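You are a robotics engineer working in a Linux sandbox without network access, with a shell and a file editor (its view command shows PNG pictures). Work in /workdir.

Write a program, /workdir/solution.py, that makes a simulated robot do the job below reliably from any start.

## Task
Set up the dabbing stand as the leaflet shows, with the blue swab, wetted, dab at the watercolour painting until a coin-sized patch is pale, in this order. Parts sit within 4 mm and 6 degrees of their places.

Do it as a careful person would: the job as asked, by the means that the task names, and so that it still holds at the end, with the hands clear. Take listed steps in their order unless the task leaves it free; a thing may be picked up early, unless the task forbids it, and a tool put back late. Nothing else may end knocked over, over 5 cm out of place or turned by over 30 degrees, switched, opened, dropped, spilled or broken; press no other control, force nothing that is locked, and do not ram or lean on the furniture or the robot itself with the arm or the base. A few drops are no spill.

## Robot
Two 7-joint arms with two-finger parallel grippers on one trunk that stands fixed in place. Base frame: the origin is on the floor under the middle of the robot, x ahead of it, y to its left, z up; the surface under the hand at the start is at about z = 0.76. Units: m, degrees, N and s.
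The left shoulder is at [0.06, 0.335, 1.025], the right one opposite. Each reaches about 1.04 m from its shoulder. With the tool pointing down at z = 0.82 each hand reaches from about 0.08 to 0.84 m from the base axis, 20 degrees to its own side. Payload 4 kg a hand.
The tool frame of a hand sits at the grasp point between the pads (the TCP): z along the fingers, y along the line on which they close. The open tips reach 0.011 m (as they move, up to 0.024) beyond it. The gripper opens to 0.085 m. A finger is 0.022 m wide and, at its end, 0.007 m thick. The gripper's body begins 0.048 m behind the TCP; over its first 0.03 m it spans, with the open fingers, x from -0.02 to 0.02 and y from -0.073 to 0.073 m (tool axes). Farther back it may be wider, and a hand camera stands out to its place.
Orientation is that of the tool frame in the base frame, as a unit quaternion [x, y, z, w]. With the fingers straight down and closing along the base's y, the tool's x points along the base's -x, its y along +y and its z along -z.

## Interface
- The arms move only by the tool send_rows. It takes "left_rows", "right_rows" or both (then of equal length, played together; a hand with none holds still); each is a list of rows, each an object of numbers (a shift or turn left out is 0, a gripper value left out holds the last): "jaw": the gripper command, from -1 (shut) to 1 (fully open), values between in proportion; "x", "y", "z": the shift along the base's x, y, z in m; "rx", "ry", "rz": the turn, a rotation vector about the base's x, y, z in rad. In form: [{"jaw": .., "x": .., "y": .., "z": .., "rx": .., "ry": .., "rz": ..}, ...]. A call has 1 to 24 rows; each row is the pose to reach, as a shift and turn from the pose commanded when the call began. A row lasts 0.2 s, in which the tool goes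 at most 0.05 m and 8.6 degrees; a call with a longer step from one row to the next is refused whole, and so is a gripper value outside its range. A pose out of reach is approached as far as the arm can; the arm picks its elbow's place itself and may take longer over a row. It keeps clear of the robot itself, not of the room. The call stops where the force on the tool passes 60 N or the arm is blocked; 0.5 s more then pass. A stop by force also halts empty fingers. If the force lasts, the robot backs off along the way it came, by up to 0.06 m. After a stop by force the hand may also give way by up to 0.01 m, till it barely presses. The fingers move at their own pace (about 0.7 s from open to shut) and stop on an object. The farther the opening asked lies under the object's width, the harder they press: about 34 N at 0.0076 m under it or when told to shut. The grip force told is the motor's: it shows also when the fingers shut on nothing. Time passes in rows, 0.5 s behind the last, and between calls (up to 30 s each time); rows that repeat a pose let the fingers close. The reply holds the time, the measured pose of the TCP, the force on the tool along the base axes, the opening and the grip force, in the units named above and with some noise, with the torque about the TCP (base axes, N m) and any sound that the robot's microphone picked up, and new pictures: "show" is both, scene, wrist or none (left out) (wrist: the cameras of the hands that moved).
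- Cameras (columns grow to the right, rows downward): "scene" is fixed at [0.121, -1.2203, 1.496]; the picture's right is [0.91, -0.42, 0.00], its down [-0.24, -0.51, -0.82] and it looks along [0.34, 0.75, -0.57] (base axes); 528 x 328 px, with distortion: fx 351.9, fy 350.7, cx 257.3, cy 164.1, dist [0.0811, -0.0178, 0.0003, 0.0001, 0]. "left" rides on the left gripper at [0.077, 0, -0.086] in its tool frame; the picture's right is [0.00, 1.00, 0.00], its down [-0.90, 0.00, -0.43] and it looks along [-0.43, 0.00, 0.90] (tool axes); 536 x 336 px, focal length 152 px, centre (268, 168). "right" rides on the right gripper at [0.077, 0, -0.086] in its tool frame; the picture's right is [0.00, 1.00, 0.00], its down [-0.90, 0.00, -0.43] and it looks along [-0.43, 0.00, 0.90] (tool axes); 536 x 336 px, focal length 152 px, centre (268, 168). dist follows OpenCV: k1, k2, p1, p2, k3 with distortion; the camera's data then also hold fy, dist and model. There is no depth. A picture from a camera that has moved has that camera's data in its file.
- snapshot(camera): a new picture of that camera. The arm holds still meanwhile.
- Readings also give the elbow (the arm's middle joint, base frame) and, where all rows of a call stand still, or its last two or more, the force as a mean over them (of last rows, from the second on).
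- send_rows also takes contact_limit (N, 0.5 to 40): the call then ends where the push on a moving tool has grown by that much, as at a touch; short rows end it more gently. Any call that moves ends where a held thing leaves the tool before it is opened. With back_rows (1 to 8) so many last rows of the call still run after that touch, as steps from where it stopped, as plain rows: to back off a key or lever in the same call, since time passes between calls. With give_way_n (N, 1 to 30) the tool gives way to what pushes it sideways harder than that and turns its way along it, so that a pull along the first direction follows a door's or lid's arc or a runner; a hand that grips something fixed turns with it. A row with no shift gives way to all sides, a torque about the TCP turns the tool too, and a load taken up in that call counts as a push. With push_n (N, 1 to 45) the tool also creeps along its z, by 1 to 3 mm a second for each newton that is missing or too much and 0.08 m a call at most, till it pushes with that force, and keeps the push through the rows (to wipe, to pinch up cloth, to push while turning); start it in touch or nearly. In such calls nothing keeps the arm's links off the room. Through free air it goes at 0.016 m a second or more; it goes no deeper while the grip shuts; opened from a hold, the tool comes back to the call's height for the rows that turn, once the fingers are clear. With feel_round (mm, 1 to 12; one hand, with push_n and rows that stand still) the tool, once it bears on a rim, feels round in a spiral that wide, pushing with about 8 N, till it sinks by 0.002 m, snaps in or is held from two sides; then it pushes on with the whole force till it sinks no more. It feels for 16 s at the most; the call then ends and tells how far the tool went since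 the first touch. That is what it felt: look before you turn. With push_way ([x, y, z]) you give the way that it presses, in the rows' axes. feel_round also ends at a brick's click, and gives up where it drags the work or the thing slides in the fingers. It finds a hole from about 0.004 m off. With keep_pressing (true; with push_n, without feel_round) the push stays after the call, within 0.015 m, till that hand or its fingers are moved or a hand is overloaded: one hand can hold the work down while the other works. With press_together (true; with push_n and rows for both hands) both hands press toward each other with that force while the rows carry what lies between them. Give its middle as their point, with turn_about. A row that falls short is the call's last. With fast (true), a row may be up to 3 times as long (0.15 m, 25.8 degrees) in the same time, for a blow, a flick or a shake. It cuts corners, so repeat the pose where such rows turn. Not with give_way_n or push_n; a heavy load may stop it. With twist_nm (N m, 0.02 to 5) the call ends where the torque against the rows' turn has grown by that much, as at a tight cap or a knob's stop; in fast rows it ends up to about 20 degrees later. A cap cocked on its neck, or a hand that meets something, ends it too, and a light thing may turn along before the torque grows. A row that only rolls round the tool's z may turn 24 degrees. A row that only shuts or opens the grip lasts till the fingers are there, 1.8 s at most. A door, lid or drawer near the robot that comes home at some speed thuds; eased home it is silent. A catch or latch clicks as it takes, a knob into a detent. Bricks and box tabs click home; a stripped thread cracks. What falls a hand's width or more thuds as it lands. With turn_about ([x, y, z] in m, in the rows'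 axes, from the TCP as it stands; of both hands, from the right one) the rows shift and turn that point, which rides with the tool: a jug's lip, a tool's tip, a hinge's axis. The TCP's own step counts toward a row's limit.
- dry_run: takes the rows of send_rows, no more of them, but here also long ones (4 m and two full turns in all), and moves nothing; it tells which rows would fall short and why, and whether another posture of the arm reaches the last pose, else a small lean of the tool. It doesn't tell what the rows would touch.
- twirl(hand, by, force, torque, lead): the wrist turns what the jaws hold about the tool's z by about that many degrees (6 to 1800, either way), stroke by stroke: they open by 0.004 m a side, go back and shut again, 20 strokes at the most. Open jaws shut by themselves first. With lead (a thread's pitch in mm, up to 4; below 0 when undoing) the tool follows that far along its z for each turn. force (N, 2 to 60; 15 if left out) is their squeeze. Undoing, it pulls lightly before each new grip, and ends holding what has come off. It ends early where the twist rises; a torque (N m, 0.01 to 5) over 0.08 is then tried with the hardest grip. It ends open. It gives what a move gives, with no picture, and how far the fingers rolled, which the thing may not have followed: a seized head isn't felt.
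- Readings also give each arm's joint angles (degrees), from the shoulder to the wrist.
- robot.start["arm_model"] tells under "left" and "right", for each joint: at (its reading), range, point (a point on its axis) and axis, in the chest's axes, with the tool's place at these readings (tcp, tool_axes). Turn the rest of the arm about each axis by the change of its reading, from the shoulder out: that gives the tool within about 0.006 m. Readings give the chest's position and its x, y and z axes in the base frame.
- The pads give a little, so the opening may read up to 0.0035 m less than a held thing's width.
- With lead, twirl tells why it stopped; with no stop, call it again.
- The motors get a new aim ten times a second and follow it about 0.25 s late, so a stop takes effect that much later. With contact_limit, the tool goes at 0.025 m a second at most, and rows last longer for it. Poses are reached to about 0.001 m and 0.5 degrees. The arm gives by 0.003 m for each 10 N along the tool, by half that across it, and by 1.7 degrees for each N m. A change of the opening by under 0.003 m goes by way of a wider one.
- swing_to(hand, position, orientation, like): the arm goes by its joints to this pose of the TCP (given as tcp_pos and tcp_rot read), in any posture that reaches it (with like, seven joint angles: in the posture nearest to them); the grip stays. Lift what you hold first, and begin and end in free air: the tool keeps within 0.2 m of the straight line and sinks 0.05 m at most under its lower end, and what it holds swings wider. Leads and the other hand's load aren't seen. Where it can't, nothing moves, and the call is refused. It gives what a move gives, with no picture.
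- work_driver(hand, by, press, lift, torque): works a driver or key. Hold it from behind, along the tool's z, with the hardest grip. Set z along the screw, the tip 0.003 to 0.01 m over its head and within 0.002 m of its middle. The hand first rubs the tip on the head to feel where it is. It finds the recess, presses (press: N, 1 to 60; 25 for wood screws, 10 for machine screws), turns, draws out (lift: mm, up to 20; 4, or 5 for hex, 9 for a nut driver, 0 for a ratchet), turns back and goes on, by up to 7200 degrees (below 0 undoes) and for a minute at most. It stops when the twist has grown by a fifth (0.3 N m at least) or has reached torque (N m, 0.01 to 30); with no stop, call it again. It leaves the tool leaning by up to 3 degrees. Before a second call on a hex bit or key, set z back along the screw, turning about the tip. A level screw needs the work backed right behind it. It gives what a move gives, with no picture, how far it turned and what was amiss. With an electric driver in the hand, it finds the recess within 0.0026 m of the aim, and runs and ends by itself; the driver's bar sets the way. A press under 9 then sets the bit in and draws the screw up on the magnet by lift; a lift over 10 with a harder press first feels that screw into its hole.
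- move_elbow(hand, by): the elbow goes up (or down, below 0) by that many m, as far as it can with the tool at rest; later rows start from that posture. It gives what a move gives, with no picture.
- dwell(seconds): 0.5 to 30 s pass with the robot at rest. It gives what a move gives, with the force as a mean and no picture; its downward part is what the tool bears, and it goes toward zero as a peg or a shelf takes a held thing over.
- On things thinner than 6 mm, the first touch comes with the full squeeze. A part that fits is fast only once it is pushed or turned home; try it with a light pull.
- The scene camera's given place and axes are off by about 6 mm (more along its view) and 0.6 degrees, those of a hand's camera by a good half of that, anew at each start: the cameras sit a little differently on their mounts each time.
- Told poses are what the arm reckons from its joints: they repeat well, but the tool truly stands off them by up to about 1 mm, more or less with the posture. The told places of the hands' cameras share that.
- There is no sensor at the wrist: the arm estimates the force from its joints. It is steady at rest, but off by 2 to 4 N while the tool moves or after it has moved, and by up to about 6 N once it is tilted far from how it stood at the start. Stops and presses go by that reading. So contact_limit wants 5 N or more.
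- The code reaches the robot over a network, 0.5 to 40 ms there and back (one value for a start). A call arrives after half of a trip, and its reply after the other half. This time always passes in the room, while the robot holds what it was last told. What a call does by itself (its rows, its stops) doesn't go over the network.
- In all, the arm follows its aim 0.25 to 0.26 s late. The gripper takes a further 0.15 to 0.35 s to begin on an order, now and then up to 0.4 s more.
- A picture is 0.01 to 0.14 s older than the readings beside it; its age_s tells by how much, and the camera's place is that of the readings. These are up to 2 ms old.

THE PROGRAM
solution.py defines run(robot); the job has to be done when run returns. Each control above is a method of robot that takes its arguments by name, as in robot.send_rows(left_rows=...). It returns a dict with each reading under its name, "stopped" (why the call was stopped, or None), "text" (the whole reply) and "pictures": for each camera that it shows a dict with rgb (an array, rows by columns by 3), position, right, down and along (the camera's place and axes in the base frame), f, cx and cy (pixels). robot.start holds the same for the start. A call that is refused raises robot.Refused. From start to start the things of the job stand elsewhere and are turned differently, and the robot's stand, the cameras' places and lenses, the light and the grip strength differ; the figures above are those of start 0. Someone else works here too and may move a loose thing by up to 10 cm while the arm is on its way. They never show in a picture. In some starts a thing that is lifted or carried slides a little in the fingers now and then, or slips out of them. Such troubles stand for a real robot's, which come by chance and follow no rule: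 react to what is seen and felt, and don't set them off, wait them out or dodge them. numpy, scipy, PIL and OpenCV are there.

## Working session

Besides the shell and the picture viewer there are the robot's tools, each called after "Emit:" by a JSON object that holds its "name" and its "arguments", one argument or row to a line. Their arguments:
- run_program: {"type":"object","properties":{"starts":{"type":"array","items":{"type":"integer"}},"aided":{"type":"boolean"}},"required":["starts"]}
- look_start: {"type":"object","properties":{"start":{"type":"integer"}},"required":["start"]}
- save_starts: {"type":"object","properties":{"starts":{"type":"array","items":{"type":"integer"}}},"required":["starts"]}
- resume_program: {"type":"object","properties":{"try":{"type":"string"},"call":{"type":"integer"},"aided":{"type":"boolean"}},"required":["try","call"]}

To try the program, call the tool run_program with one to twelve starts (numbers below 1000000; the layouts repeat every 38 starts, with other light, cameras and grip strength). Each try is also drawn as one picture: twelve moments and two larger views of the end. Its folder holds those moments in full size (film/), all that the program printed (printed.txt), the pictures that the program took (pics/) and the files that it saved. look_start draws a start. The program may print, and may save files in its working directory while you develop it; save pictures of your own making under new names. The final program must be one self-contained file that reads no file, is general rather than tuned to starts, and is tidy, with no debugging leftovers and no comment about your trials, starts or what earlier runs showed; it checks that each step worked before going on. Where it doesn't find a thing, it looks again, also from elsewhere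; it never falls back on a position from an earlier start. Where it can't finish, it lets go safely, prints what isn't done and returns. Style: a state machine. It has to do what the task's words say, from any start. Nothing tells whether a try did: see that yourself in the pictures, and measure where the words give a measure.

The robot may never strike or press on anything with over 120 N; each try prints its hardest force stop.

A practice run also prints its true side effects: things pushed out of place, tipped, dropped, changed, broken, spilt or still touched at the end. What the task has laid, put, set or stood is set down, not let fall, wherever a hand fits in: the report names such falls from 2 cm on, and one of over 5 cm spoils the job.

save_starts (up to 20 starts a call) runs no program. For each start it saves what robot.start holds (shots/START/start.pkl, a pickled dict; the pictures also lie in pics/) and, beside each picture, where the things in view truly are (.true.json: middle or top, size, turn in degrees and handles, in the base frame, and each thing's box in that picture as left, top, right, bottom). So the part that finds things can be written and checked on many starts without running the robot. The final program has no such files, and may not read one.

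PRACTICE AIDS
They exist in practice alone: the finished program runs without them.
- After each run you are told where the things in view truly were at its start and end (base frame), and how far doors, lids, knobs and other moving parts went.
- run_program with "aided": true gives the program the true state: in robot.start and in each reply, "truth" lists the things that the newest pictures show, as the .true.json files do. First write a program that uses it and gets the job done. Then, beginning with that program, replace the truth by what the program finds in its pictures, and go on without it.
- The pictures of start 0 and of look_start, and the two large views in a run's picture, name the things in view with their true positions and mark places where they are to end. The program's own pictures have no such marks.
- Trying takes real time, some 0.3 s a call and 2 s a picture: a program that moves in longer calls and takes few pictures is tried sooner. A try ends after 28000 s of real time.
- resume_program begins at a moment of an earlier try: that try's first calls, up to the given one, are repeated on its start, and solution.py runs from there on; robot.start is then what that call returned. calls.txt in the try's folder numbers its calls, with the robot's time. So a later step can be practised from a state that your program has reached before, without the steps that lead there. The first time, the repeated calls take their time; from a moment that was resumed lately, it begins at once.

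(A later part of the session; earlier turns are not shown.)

```bash
cd /workdir/dev; ls; wc -l vis.py motion.py job.py tail.py; cat vis.py
```

```text
a1.py
a2.py
cmp.py
cmp2.py
cmp3.py
e1.py
e2.py
e3.py
e4.py
e5.py
e6.py
e7.py
e8.py
e9.py
job.py
keys.py
mk.sh
motion.py
rec.py
t1.py
t10.py
t2.py
t3.py
t4.py
t5.py
t6.py
t7.py
t8.py
t9.py
tail.py
u.py
vis.py
xdab.py
xlib.py
xlib2.py
  383 vis.py
  164 motion.py
  633 job.py
   27 tail.py
 1207 total
"""Sets up the dabbing stand, then dabs a coin-sized patch of the painting pale with the wet blue swab."""
import copy
import math
from collections import Counter
from dataclasses import dataclass
from typing import Callable

import cv2
import numpy as np
from scipy.optimize import least_squares
from scipy.spatial.transform import Rotation

UP = np.array([0.0, 0.0, 1.0])
TABLE = 0.76


class Setback(Exception):
    """A step did not work out; the job decides anew what to do."""


# ---------------------------------------------------------------- geometry

def turn(vector):
    return Rotation.from_rotvec(vector).as_matrix()


def about_z(degrees):
    cos, sin = math.cos(math.radians(degrees)), math.sin(math.radians(degrees))
    return np.array([[cos, -sin, 0.0], [sin, cos, 0.0], [0.0, 0.0, 1.0]])


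def heading(degrees):
    return about_z(degrees)[:, 0]


def at_height(place, z):
    return np.array([place[0], place[1], z])


def apart(one, other):
    return math.hypot(one[0] - other[0], one[1] - other[1])


def wrapped(angle, period):
    return (angle + period / 2) % period - period / 2


def ramp(value, low, high):
    return np.clip((value - low) / (high - low), 0, 1)


def box_corners(xs, ys, zs):
    return np.array([(x, y, z) for x in xs for y in ys for z in zs])


def square(reach, cell):
    """A level grid of points round the origin, with x down its rows and y along them."""
    steps = np.arange(-round(reach / cell), round(reach / cell) + 1) * cell
    return np.stack(np.meshgrid(steps, steps, [0.0], indexing="ij"), -1)[:, :, 0]


def circle(radius, count, middle=(0, 0)):
    """Points of a level outline, each with its outward normal."""
    normals = np.array([heading(360 * k / count) for k in range(count)])
    return np.hstack([normals * radius + [*middle, 0], normals])


def rectangle(length, width, gap, middle=(0, 0)):
    points = []
    for quarter in range(4):
        normal, along = heading(90 * quarter), heading(90 * quarter + 90)
        out, side = (width / 2, length / 2) if quarter % 2 else (length / 2, width / 2)
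        for share in np.linspace(-1, 1, round(2 * side / gap)):
            points.append(np.r_[normal * out + along * share * (side - 0.003) + [*middle, 0], normal])
    return np.array(points)


def hole(outline):
    return outline * [1, 1, 1, -1, -1, -1]


def tip_reach(opening):
    """How far the fingertips reach beyond the TCP."""
    return 0.024 - 0.013 * (max(opening, 0.0) / 0.085) ** 2.5


# ---------------------------------------------------------------- what the things look like

def tints(rgb):
    """Red and blue against green, as log ratios."""
    logs = np.log(np.maximum(rgb, 0) + 0.02)
    return logs[..., 0] - logs[..., 1], logs[..., 2] - logs[..., 1]


def saturation(rgb):
    return 1 - rgb.min(-1) / np.maximum(rgb.max(-1), 0.02)


def pink(rgb):
    warm, cool = tints(rgb)
    return ramp(warm, 0.1, 0.28) * ramp(warm, 0.7, 0.55) * ramp(cool, -0.05, 0.05) * ramp(rgb[..., 0], 0.3, 0.55)


def black(rgb):
    return ramp(rgb.max(-1), 0.32, 0.12)


def yellow(rgb):
    warm, cool = tints(rgb)
    return ramp(warm, 0.55, 0.3) * ramp(cool, -0.2, -0.5) * ramp(rgb[..., 1], 0.15, 0.4)


def blue(rgb):
    warm, cool = tints(rgb)
    return ramp(cool - warm, 0.1, 0.6) * ramp(rgb[..., 2], 0.1, 0.35)


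def stone(rgb):
    return ramp(abs(tints(rgb)[0]), 0.45, 0.2) * np.minimum(rgb[..., 1] + 0.1, 1)


def painted(rgb):
    return ramp(saturation(rgb), 0.2, 0.4) * ramp(rgb.max(-1), 0.6, 0.75)


@dataclass(frozen=True, eq=False)
class Thing:
    """A thing, known by its top face. Its pose is that face's middle and turn: x, y, z, degrees."""
    name: str
    size: tuple
    colour: Callable            # from 0 to 1: how much a pixel looks like the thing
    least_score: float
    tone: tuple = None          # a mix of red, green and blue that falls along the outline's normals
    outline: np.ndarray = None
    shape: str = "box"          # as its colour shows from above: box, disc or ring
    grip_depth: float = 0.0

    @property
    def height(self):
        return self.size[2]

    @property
    def is_round(self):
        return self.shape != "box"

    def bulk(self, pose):
        """Points whose hull holds the thing."""
        if self.is_round:
            rim = circle(self.size[0] / 2, 12)[:, :3]
            points = np.vstack([rim, rim - UP * self.height])
        else:
            points = box_corners((-0.5, 0.5), (-0.5, 0.5), (-1, 0)) * self.size
        return pose[:3] + points @ about_z(pose[3]).T

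    def beyond(self, local):
        """How far these points of the thing's own frame lie outside it, seen from above."""
        if self.is_round:
            return np.linalg.norm(local[..., :2], axis=-1) - self.size[0] / 2
        return np.maximum(abs(local[..., 0]) - self.size[0] / 2, abs(local[..., 1]) - self.size[1] / 2)

    def stencils(self, cell, yaw):
        """Where the thing's colour shows, then the halves of its surround, where it should not."""
        local = square(math.hypot(*self.size[:2]) / 2 + 0.02, cell) @ about_z(yaw)
        beyond = self.beyond(local)
        inside, around = beyond < -0.002, (beyond > 0.003) & (beyond < 0.015)
        if self.shape == "ring":
            inside, around = abs(beyond + 0.002) < 0.002, (around & (beyond < 0.009)) | (beyond < -0.009)
        halves = [around & (side * local[..., axis] > 0) for axis in (0, 1) for side in (-1, 1)]
        return np.float32([inside, *halves])


BLOCK = Thing("pink block", (0.060, 0.036, 0.028), pink, 0.45, (1, -1.6, 1),
              rectangle(0.060, 0.036, 0.003), "box", 0.015)
POT = Thing("black pot", (0.034, 0.034, 0.040), black, 0.33, (0.4, 0.4, 0.4),
            hole(circle(0.014, 40)), "disc", 0.023)
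YELLOW_CUP = Thing("yellow cup", (0.052, 0.052, 0.044), yellow, 0.3, (0.5, 0.6, -0.5),
                   hole(circle(0.023, 56)), "ring", 0.027)
BLUE_CUP = Thing("blue cup", (0.052, 0.052, 0.044), blue, 0.22, (-0.3, 0, 1),
                 hole(circle(0.023, 56)), "ring", 0.027)

# The leaflet's steps in their order, each with the part's recess in the stand's frame.
SEATS = {BLOCK: (0.0, 0.027), POT: (0.0, -0.028), YELLOW_CUP: (-0.085, 0.0), BLUE_CUP: (0.085, 0.0)}
SEAT_DEPTH = 0.012

STAND = Thing("stand", (0.244, 0.112, 0.024), stone, 0.35, (0, 0.5, 0.5), np.vstack([
    rectangle(0.244, 0.112, 0.005),
    hole(rectangle(0.062, 0.038, 0.005, SEATS[BLOCK])),
    hole(circle(0.018, 22, SEATS[POT])),
    hole(circle(0.027, 32, SEATS[YELLOW_CUP])),
    hole(circle(0.027, 32, SEATS[BLUE_CUP]))]))
HOLDER = Thing("swab holder", (0.044, 0.044, 0.024), stone, 0.25, (0, 0.5, 0.5), rectangle(0.044, 0.044, 0.003))
PAINTING = Thing("painting", (0.171, 0.122, 0.001), painted, 0.5)

HOLE_DEPTH = 0.018      # of the swab holder
COTTON = 0.015          # length of the swab's end


# ---------------------------------------------------------------- seeing

class View:
    """A hand camera's picture. The mount holds that camera's shift and turn from its told place."""

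    def __init__(self, reply, hand, mount):
        picture = reply["pictures"][hand]
        self.told_place = np.array(picture["position"], float)
        self.told_axes = np.array([picture[axis] for axis in ("right", "down", "along")], float).T
        self.focal = picture["f"]
        self.middle = np.array([picture["cx"], picture["cy"]], float) - 0.5
        self.set_mount(mount)
        rgb = np.asarray(picture["rgb"], np.float32)
        self.free = np.ones(rgb.shape[:2], np.uint8)
        tool = Rotation.from_quat(reply[hand + "_tcp_rot"]).as_matrix()
        for piece in self.gripper_pieces(reply[hand + "_grip_width"]):
            self.hide(reply[hand + "_tcp_pos"] + piece @ tool.T, 1)
        self.rgb = rgb / np.clip(np.percentile(rgb[self.free > 0].max(-1), 92), 140, 255)

    @staticmethod
    def gripper_pieces(opening):
        half, tip = opening / 2, tip_reach(opening)
        yield box_corners((-0.03, 0.018), (-0.04, 0.04), (-0.075, -0.052))
        for side in (-1, 1):
            yield box_corners((-0.011, 0.011), (side * half, side * (half + 0.008)), (tip - 0.04, tip))
            yield np.vstack([
                box_corners((-0.014, 0.014), (side * (half + 0.005), side * (half + 0.014)), (tip - 0.022,)),
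                box_corners((-0.02, 0.02), (side * (half + 0.005), side * (half + 0.03)), (tip - 0.045,)),
                box_corners((-0.02, 0.02), (side * 0.012, side * (0.05 + half / 2)), (-0.075,))])

    def set_mount(self, mount):
        self.place = self.told_place + self.told_axes @ mount[:3]
        self.axes = self.told_axes @ turn(mount[3:])

    def project(self, points):
        local = (points - self.place) @ self.axes
        return self.middle + self.focal * local[..., :2] / np.maximum(local[..., 2:], 0.005)

    def hide(self, points, margin):
        hull = cv2.convexHull(np.clip(self.project(points), -4000, 4000).round().astype(np.int32))
        cv2.fillConvexPoly(self.free, hull, 0)
        cv2.polylines(self.free, [hull], True, 0, 2 * margin + 1)

    def without(self, bulks):
        """The same view, less what these bodies cover."""
        view = copy.copy(self)
        view.free = self.free.copy()
        for points in bulks:
            view.hide(points, 2)
        return view

    @staticmethod
    def sample(image, pixels, how=cv2.INTER_LINEAR):
        pixels = pixels.astype(np.float32)
        return cv2.remap(image, pixels[..., 0], pixels[..., 1], how, borderValue=0)

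    def colours(self, places):
        """The colours at a grid of places, and which of them are in sight."""
        pixels = self.project(places)
        return self.sample(self.rgb, pixels), self.sample(self.free, pixels, cv2.INTER_NEAREST) > 0


def search(view, thing, near, reach, foot=TABLE):
    """Up to three rough poses where the thing's colour and shape show, each after its score, best first."""
    cell, yaw_step = (0.006, 6) if thing.size[0] > 0.1 else (0.002, 15)
    places = at_height(near, foot + thing.height) + square(reach + thing.size[0], cell)
    rgb, seen = view.colours(places)
    seen = seen.astype(np.float32)
    colour = thing.colour(rgb).astype(np.float32) * seen
    yaws = [0] if thing.is_round else range(0, 90 if thing.size[0] == thing.size[1] else 180, yaw_step)
    scores = []
    for yaw in yaws:
        means, in_sight = [], True
        for stencil, needed in zip(thing.stencils(cell, yaw), (0.7, 0.3, 0.3, 0.3, 0.3)):
            weight = cv2.filter2D(seen, -1, stencil, borderType=cv2.BORDER_CONSTANT)
            means.append(cv2.filter2D(colour, -1, stencil, borderType=cv2.BORDER_CONSTANT) / np.maximum(weight, 1))
            in_sight = in_sight & (weight > needed * stencil.sum())
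        scores.append((means[0] - np.max(means[1:], 0)) * in_sight)
    best = np.max(scores, 0) * (np.linalg.norm(places[..., :2] - near[:2], axis=-1) <= reach)
    found = []
    while len(found) < 3 and best.max() > thing.least_score:
        peak = np.unravel_index(best.argmax(), best.shape)
        found.append((float(best[peak]), np.r_[places[peak], yaws[int(np.argmax([s[peak] for s in scores]))]]))
        best = best * (np.linalg.norm(places - places[peak], axis=-1) > thing.size[0])
    return found


def placed(points, pose):
    return points @ about_z(pose[3]).T + pose[:3]


def edges(view, thing, pose, reach):
    """For each point of the thing's outline: the edge next to it, its normal, and whether it is sharp and in sight."""
    points, outward = thing.outline[:, :3], thing.outline[:, 3:]
    pixels = view.project(placed(points, pose))
    tangents = view.project(placed(points + 1e-4 * np.cross(UP, outward), pose)) - pixels
    normals = tangents[:, ::-1] * [-1, 1] / np.maximum(np.linalg.norm(tangents, axis=1, keepdims=True), 1e-9)
    steps = np.arange(-reach - 0.75, reach + 0.76, 0.25)
    probes = pixels[:, None] + steps[None, :, None] * normals[:, None]
    tone = view.sample(view.rgb @ np.float32(thing.tone), probes, cv2.INTER_CUBIC)
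    clear = view.sample(view.free, probes, cv2.INTER_NEAREST) > 0
    fall = (tone[:, :-4] - tone[:, 4:]) * (clear[:, :-4] & clear[:, 4:])
    peak, each = fall[:, 1:-1].argmax(1) + 1, np.arange(len(pixels))
    before, top, after = fall[each, peak - 1], fall[each, peak], fall[each, peak + 1]
    shift = steps[peak + 2] + 0.125 * (before - after) / np.minimum(before - 2 * top + after, -1e-6)
    visible = clear[:, abs(steps) <= 1.5].all(1)
    sharp = visible & (top > 0.02) & (top >= before) & (top >= after)
    return pixels + shift[:, None] * normals, normals, sharp, visible


@dataclass
class Fit:
    pose: np.ndarray
    mount: np.ndarray
    match: float        # the share of the outline in sight that lies on an edge, in the worst view
    visible: float

    @property
    def good(self):
        return self.match > 0.6 and self.visible > 0.2


def fit(views, thing, pose, leeway, reaches=(6, 3, 1.5), mount=None):
    """Lays the thing's outline on the edges in the views.

    leeway: how far the pose may be off across, in height and in turn. reaches: how many pixels away
    edges are sought, round by round. Given a mount, it fits that too.
    """
    across, height, yaw = leeway
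    start = np.r_[pose, 0.0, np.zeros(6) if mount is None else mount]
    spread = np.r_[across, across, height, 0 if thing.is_round else yaw, 0.5,
                   np.repeat([0.008, 0.015], 3) * (mount is not None)]
    free, guess = spread > 0, np.zeros(np.count_nonzero(spread))

    def unpack(unknowns):
        """The pose, the pixels by which blur shifts the edges, and the mount."""
        values = start.copy()
        values[free] += unknowns * spread[free]
        for each in views if mount is not None else ():
            each.set_mount(values[5:])
        return values

    def misses(unknowns):
        values = unpack(unknowns)
        points = placed(thing.outline[:, :3], values)
        return [(((each.project(points) - pixels) * normals).sum(1) + values[4])[sharp]
                for each, (pixels, normals, sharp, _) in zip(views, found)]

    for reach in reaches:
        found = [edges(view, thing, unpack(guess), reach) for view in views]
        guess = least_squares(lambda unknowns: np.concatenate([*misses(unknowns), 0.4 * unknowns]), guess,
                              loss="cauchy", f_scale=max(0.3, reach / 5), max_nfev=25).x
    result = unpack(guess)
    found = [edges(view, thing, result, 3) for view in views]
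    in_sight = [each[3] for each in found]
    match = min(np.sum(abs(miss) < 0.9) / max(seen.sum(), 1) for miss, seen in zip(misses(guess), in_sight))
    return Fit(result[:4], result[5:], float(match), float(min(seen.mean() for seen in in_sight)))


def along_swab(view, foot, heights, half_width):
    """How blue the picture is at these heights over a swab's foot, at the bluest place across it."""
    across = np.arange(-half_width, half_width + 1e-6, 0.0005)[None, :, None] * view.axes[:, 0]
    rgb, _ = view.colours(foot + heights[:, None, None] * UP + across)
    return ((rgb[..., 2] - rgb[..., 0]) / (rgb[..., 2] + rgb[..., 0] + 0.05)).max(1)


def swab_stands(view, foot):
    return np.mean(along_swab(view, foot, np.arange(0.025, 0.052, 0.001), 0.007) > 0.12) > 0.6


def stick_end(view, foot):
    """How far over this point the blue stick of the held swab meets its cotton; None if that isn't seen."""
    heights = np.arange(-0.008, 0.028, 0.00025)
    blueness = along_swab(view, foot, heights, 0.001)
    stick = np.median(blueness[-16:])
    pale = np.flatnonzero(blueness[:-16] < stick / 2)
    return float(heights[pale[-1]]) if stick > 0.12 and len(pale) else None


def pigment(view, places):
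    """How strong the paint is at these places, against the white of the paper."""
    rgb, seen = view.colours(places)
    white = rgb.min(-1) >= np.percentile(rgb.min(-1)[seen], 93)
    return cv2.GaussianBlur(saturation(rgb / rgb[white & seen].mean(0)) * seen, (0, 0), 1)
```

```bash
cd /workdir/dev; cat motion.py; cat tail.py; cat mk.sh
```

```text
# ---------------------------------------------------------------- moving

WRIST = 0.31            # from the TCP back to the wrist
FREE_HEIGHT = 0.95      # from here up, the hand passes over everything in the work area
HOME_POSTURE = [-35, 32, -85, 90, 32, 90, 130]      # elbow out, every joint far from its ends


def pointing(yaw, tilt=0.0):
    """Tool axes with the fingers down, turned by yaw, and their tips swung forward by tilt."""
    return about_z(yaw) @ turn([0, -math.radians(tilt), 0]) @ np.diag([-1.0, 1.0, -1.0])


@dataclass(frozen=True)
class Stance:
    """A pose of the tool. The yaw is not wrapped, so that it tells which way round the wrist goes."""
    place: np.ndarray
    yaw: float
    tilt: float = 0.0

    @property
    def axes(self):
        return pointing(self.yaw, self.tilt)

    @property
    def wrist(self):
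        return self.place - WRIST * self.axes[:, 2]

    def shifted(self, by):
        return Stance(self.place + by, self.yaw, self.tilt)

    def at(self, z):
        return Stance(at_height(self.place, z), self.yaw, self.tilt)

    def backed(self, by):
        return self.shifted(-by * self.axes[:, 2])


def way(start, goals, step=0.048, turn_step=7.0):
    """Stances a row apart on straight lines through the goals, with soft starts and stops."""
    stances = []
    for goal in goals:
        origin = np.r_[start.place, start.yaw, start.tilt]
        change = np.r_[goal.place, goal.yaw, goal.tilt] - origin
        length = max(np.linalg.norm(change[:3]) / step, np.linalg.norm(change[3:]) / turn_step)
        speeds = np.ones(1) if length < 0.25 else np.r_[0.25, 0.7, np.ones(math.ceil(max(length - 1.9, 0))), 0.7, 0.25]
        for values in origin + np.cumsum(speeds / speeds.sum())[:, None] * change:
            stances.append(Stance(values[:3], values[3], values[4]))
        start = goal
    return stances


class Arm:
    def __init__(self, robot, hand):
        self.robot, self.hand = robot, hand
        self.side = 1 if hand == "left" else -1
        self.shoulder = np.array([0.06, 0.335 * self.side, 1.025])
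        self.home = Stance(np.array([0.40, 0.22 * self.side, 1.10]), 0.0)
        self.parked = Stance(np.array([0.33, 0.58 * self.side, 1.02]), 70.0 * self.side)
        self.mount = np.zeros(6)
        self.read(robot.start)
        self.adopt(0.0)

    def read(self, reply):
        self.reply = reply
        self.tcp = np.array(reply[self.hand + "_tcp_pos"], float)
        self.tool = Rotation.from_quat(reply[self.hand + "_tcp_rot"]).as_matrix()
        self.opening = reply[self.hand + "_grip_width"]

    def adopt(self, rough_yaw):
        """Takes the measured pose for the commanded one."""
        yaw = rough_yaw + wrapped(math.degrees(math.atan2(-self.tool[0, 1], self.tool[1, 1])) - rough_yaw, 360)
        tilt = math.degrees(math.atan2(self.tool[:, 2] @ heading(yaw), -self.tool[2, 2]))
        self.aim, self.aim_axes = Stance(self.tcp.copy(), yaw, tilt), self.tool.copy()

    def view(self):
        """The picture that came with the last move."""
        return View(self.reply, self.hand, self.mount)

    def yaw_at(self, place, twist):
        """The yaw that points away from the shoulder, turned by twist the way the wrist has room."""
        return math.degrees(math.atan2(place[1] - self.shoulder[1], place[0] - self.shoulder[0])) + self.side * twist

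    def twist_of(self, stance):
        return self.side * (stance.yaw - self.yaw_at(stance.place, 0))

    def stretch(self, stance):
        return float(np.linalg.norm(stance.wrist - self.shoulder))

    def within_reach(self, stance):
        """The stance, drawn in toward the shoulder if it lies too far out."""
        out = stance.wrist - self.shoulder
        share = math.sqrt(max(0.71 ** 2 - out[2] ** 2, 0.0)) / math.hypot(*out[:2])
        return stance.shifted(at_height(out, 0) * min(share - 1, 0))

    def rows(self, stances, opening=None):
        rows = []
        for stance in stances:
            rotation = Rotation.from_matrix(stance.axes @ self.aim_axes.T).as_rotvec()
            values = map(float, np.r_[stance.place - self.aim.place, rotation])
            rows.append(dict(zip(("x", "y", "z", "rx", "ry", "rz"), values)))
            if opening is not None:
                rows[-1]["jaw"] = float(np.clip(opening / 0.0425 - 1, -1, 1))
        return {self.hand + "_rows": rows}

    def can_pass(self, goals):
        stances, start = [], self.aim
        for goal in goals:
            stances += [Stance((start.place + goal.place) / 2, (start.yaw + goal.yaw) / 2,
                               (start.tilt + goal.tilt) / 2), goal]
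            start = goal
        try:
            return "every row is in reach" in self.robot.dry_run(**self.rows(stances))["text"]
        except self.robot.Refused:
            return False

    def follow(self, stances, opening=None, look=False, **feel):
        """Plays the stances. A call that feels its way tells whether it got through; any other has to."""
        for first in range(0, len(stances), 24):
            batch, goal = stances[first:first + 24], stances[first:first + 24][-1]
            show = "wrist" if look and first + 24 >= len(stances) else "none"
            self.read(self.robot.send_rows(**self.rows(batch, opening), show=show, **feel))
            askew = Rotation.from_matrix(self.tool @ goal.axes.T).magnitude() > math.radians(3)
            if self.reply["stopped"] or askew or np.linalg.norm(self.tcp - goal.place) > 0.004 or "push_n" in feel:
                self.adopt((self.aim.yaw + goal.yaw) / 2)
                if feel:
                    return False
                raise Setback(self.reply["stopped"] or f"the {self.hand} hand fell short")
            self.aim, self.aim_axes = goal, goal.axes
        return True

    def go(self, *goals, step=0.048, **options):
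        return self.follow(way(self.aim, goals, step), **options)

    def look(self, *goals, step=0.048, **options):
        stances = way(self.aim, goals, step)
        self.follow(stances + [stances[-1] if stances else self.aim], look=True, **options)
        return self.view() if self.reply["pictures"] else self.look()

    def grip(self, opening, look=False):
        self.follow([self.aim] * 3, opening, look)

    def risen(self):
        return self.within_reach(self.aim.at(max(self.aim.place[2], FREE_HEIGHT)))

    def withdraw(self, goal):
        """Up and to the goal, as far as the present posture allows."""
        for stance in (self.aim.at(max(self.aim.place[2], TABLE + 0.13)), self.risen(), goal):
            try:
                if np.linalg.norm(stance.place - self.aim.place) > 0.002 or stance is goal:
                    self.go(stance)
            except Setback as trouble:
                print(f"On the way out: {trouble}")

    def go_home(self):
        """Ends in the home posture, whichever way the joints were wound."""
        self.withdraw(self.home)
        self.read(self.robot.swing_to(hand=self.hand, position=self.home.place.tolist(), like=HOME_POSTURE,
                                      orientation=Rotation.from_matrix(self.home.axes).as_quat().tolist()))
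        if np.linalg.norm(self.tcp - self.home.place) > 0.004:
            self.adopt(0.0)
            raise Setback(f"the {self.hand} hand did not get home")
        self.aim, self.aim_axes = self.home, self.home.axes




# ======== dev only
import pickle, sys, inspect
STOP_AT=None
class Rec:
    def __init__(s,r):
        s.r=r; s.start=r.start; s.Refused=r.Refused; s.log=[]; s.tag='start'; s.calls=[]; s.note('start',{},r.start)
    def note(s,n,k,o):
        f=[x.function for x in inspect.stack(0)[2:12] if x.function not in('run','<lambda>','follow','<module>','_run')]
        tag='/'.join(f[::-1][-4:])
        s.calls.append((n,tag,{a:b for a,b in k.items() if not a.endswith('rows')},{a:b for a,b in o.items() if a not in('pictures','truth','text')},o['text'][:260] if o.get('stopped') or n=='dry_run' or 'push_n' in k else ''))
        if o.get('pictures'): s.log.append((tag,{a:b for a,b in o.items() if a!='text'},len(s.calls)-1))
        return o
    def __getattr__(s,n):
        f=getattr(s.r,n)
        return lambda **k: s.note(n,k,f(**k))
FITS=[]
_fit=fit
def fit(views,thing,*a,**k):
    r=_fit(views,thing,*a,**k); FITS.append((len(REC.calls)-1,sys._getframe(1).f_code.co_name,thing.name,len(views),r.pose.copy(),r.match,r.visible)); return r
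def run(robot):
    global REC
    REC=r=Rec(robot); j=Job(r)
    if STOP_AT: setattr(j,STOP_AT,j.finish)
    try: j.run()
    finally: pickle.dump({'log':r.log,'calls':r.calls,'fits':FITS,'mount':{a.hand:a.mount for a in(j.left,j.right)},'patch':j.patch},open('rec.pkl','wb'))
#!/bin/bash
# mk.sh final | dev [STOP_AT] [extra.py]
cd /workdir/dev
if [ "$1" = final ]; then cat vis.py motion.py job.py > ../solution.py
else cat vis.py motion.py job.py tail.py $3 > ../solution.py; [ -n "$2" ] && sed -i "s/^STOP_AT=None/STOP_AT='$2'/" ../solution.py; fi
python3 -c "import sys;sys.path.insert(0,'/workdir');sys.dont_write_bytecode=True;import solution" && echo built
```

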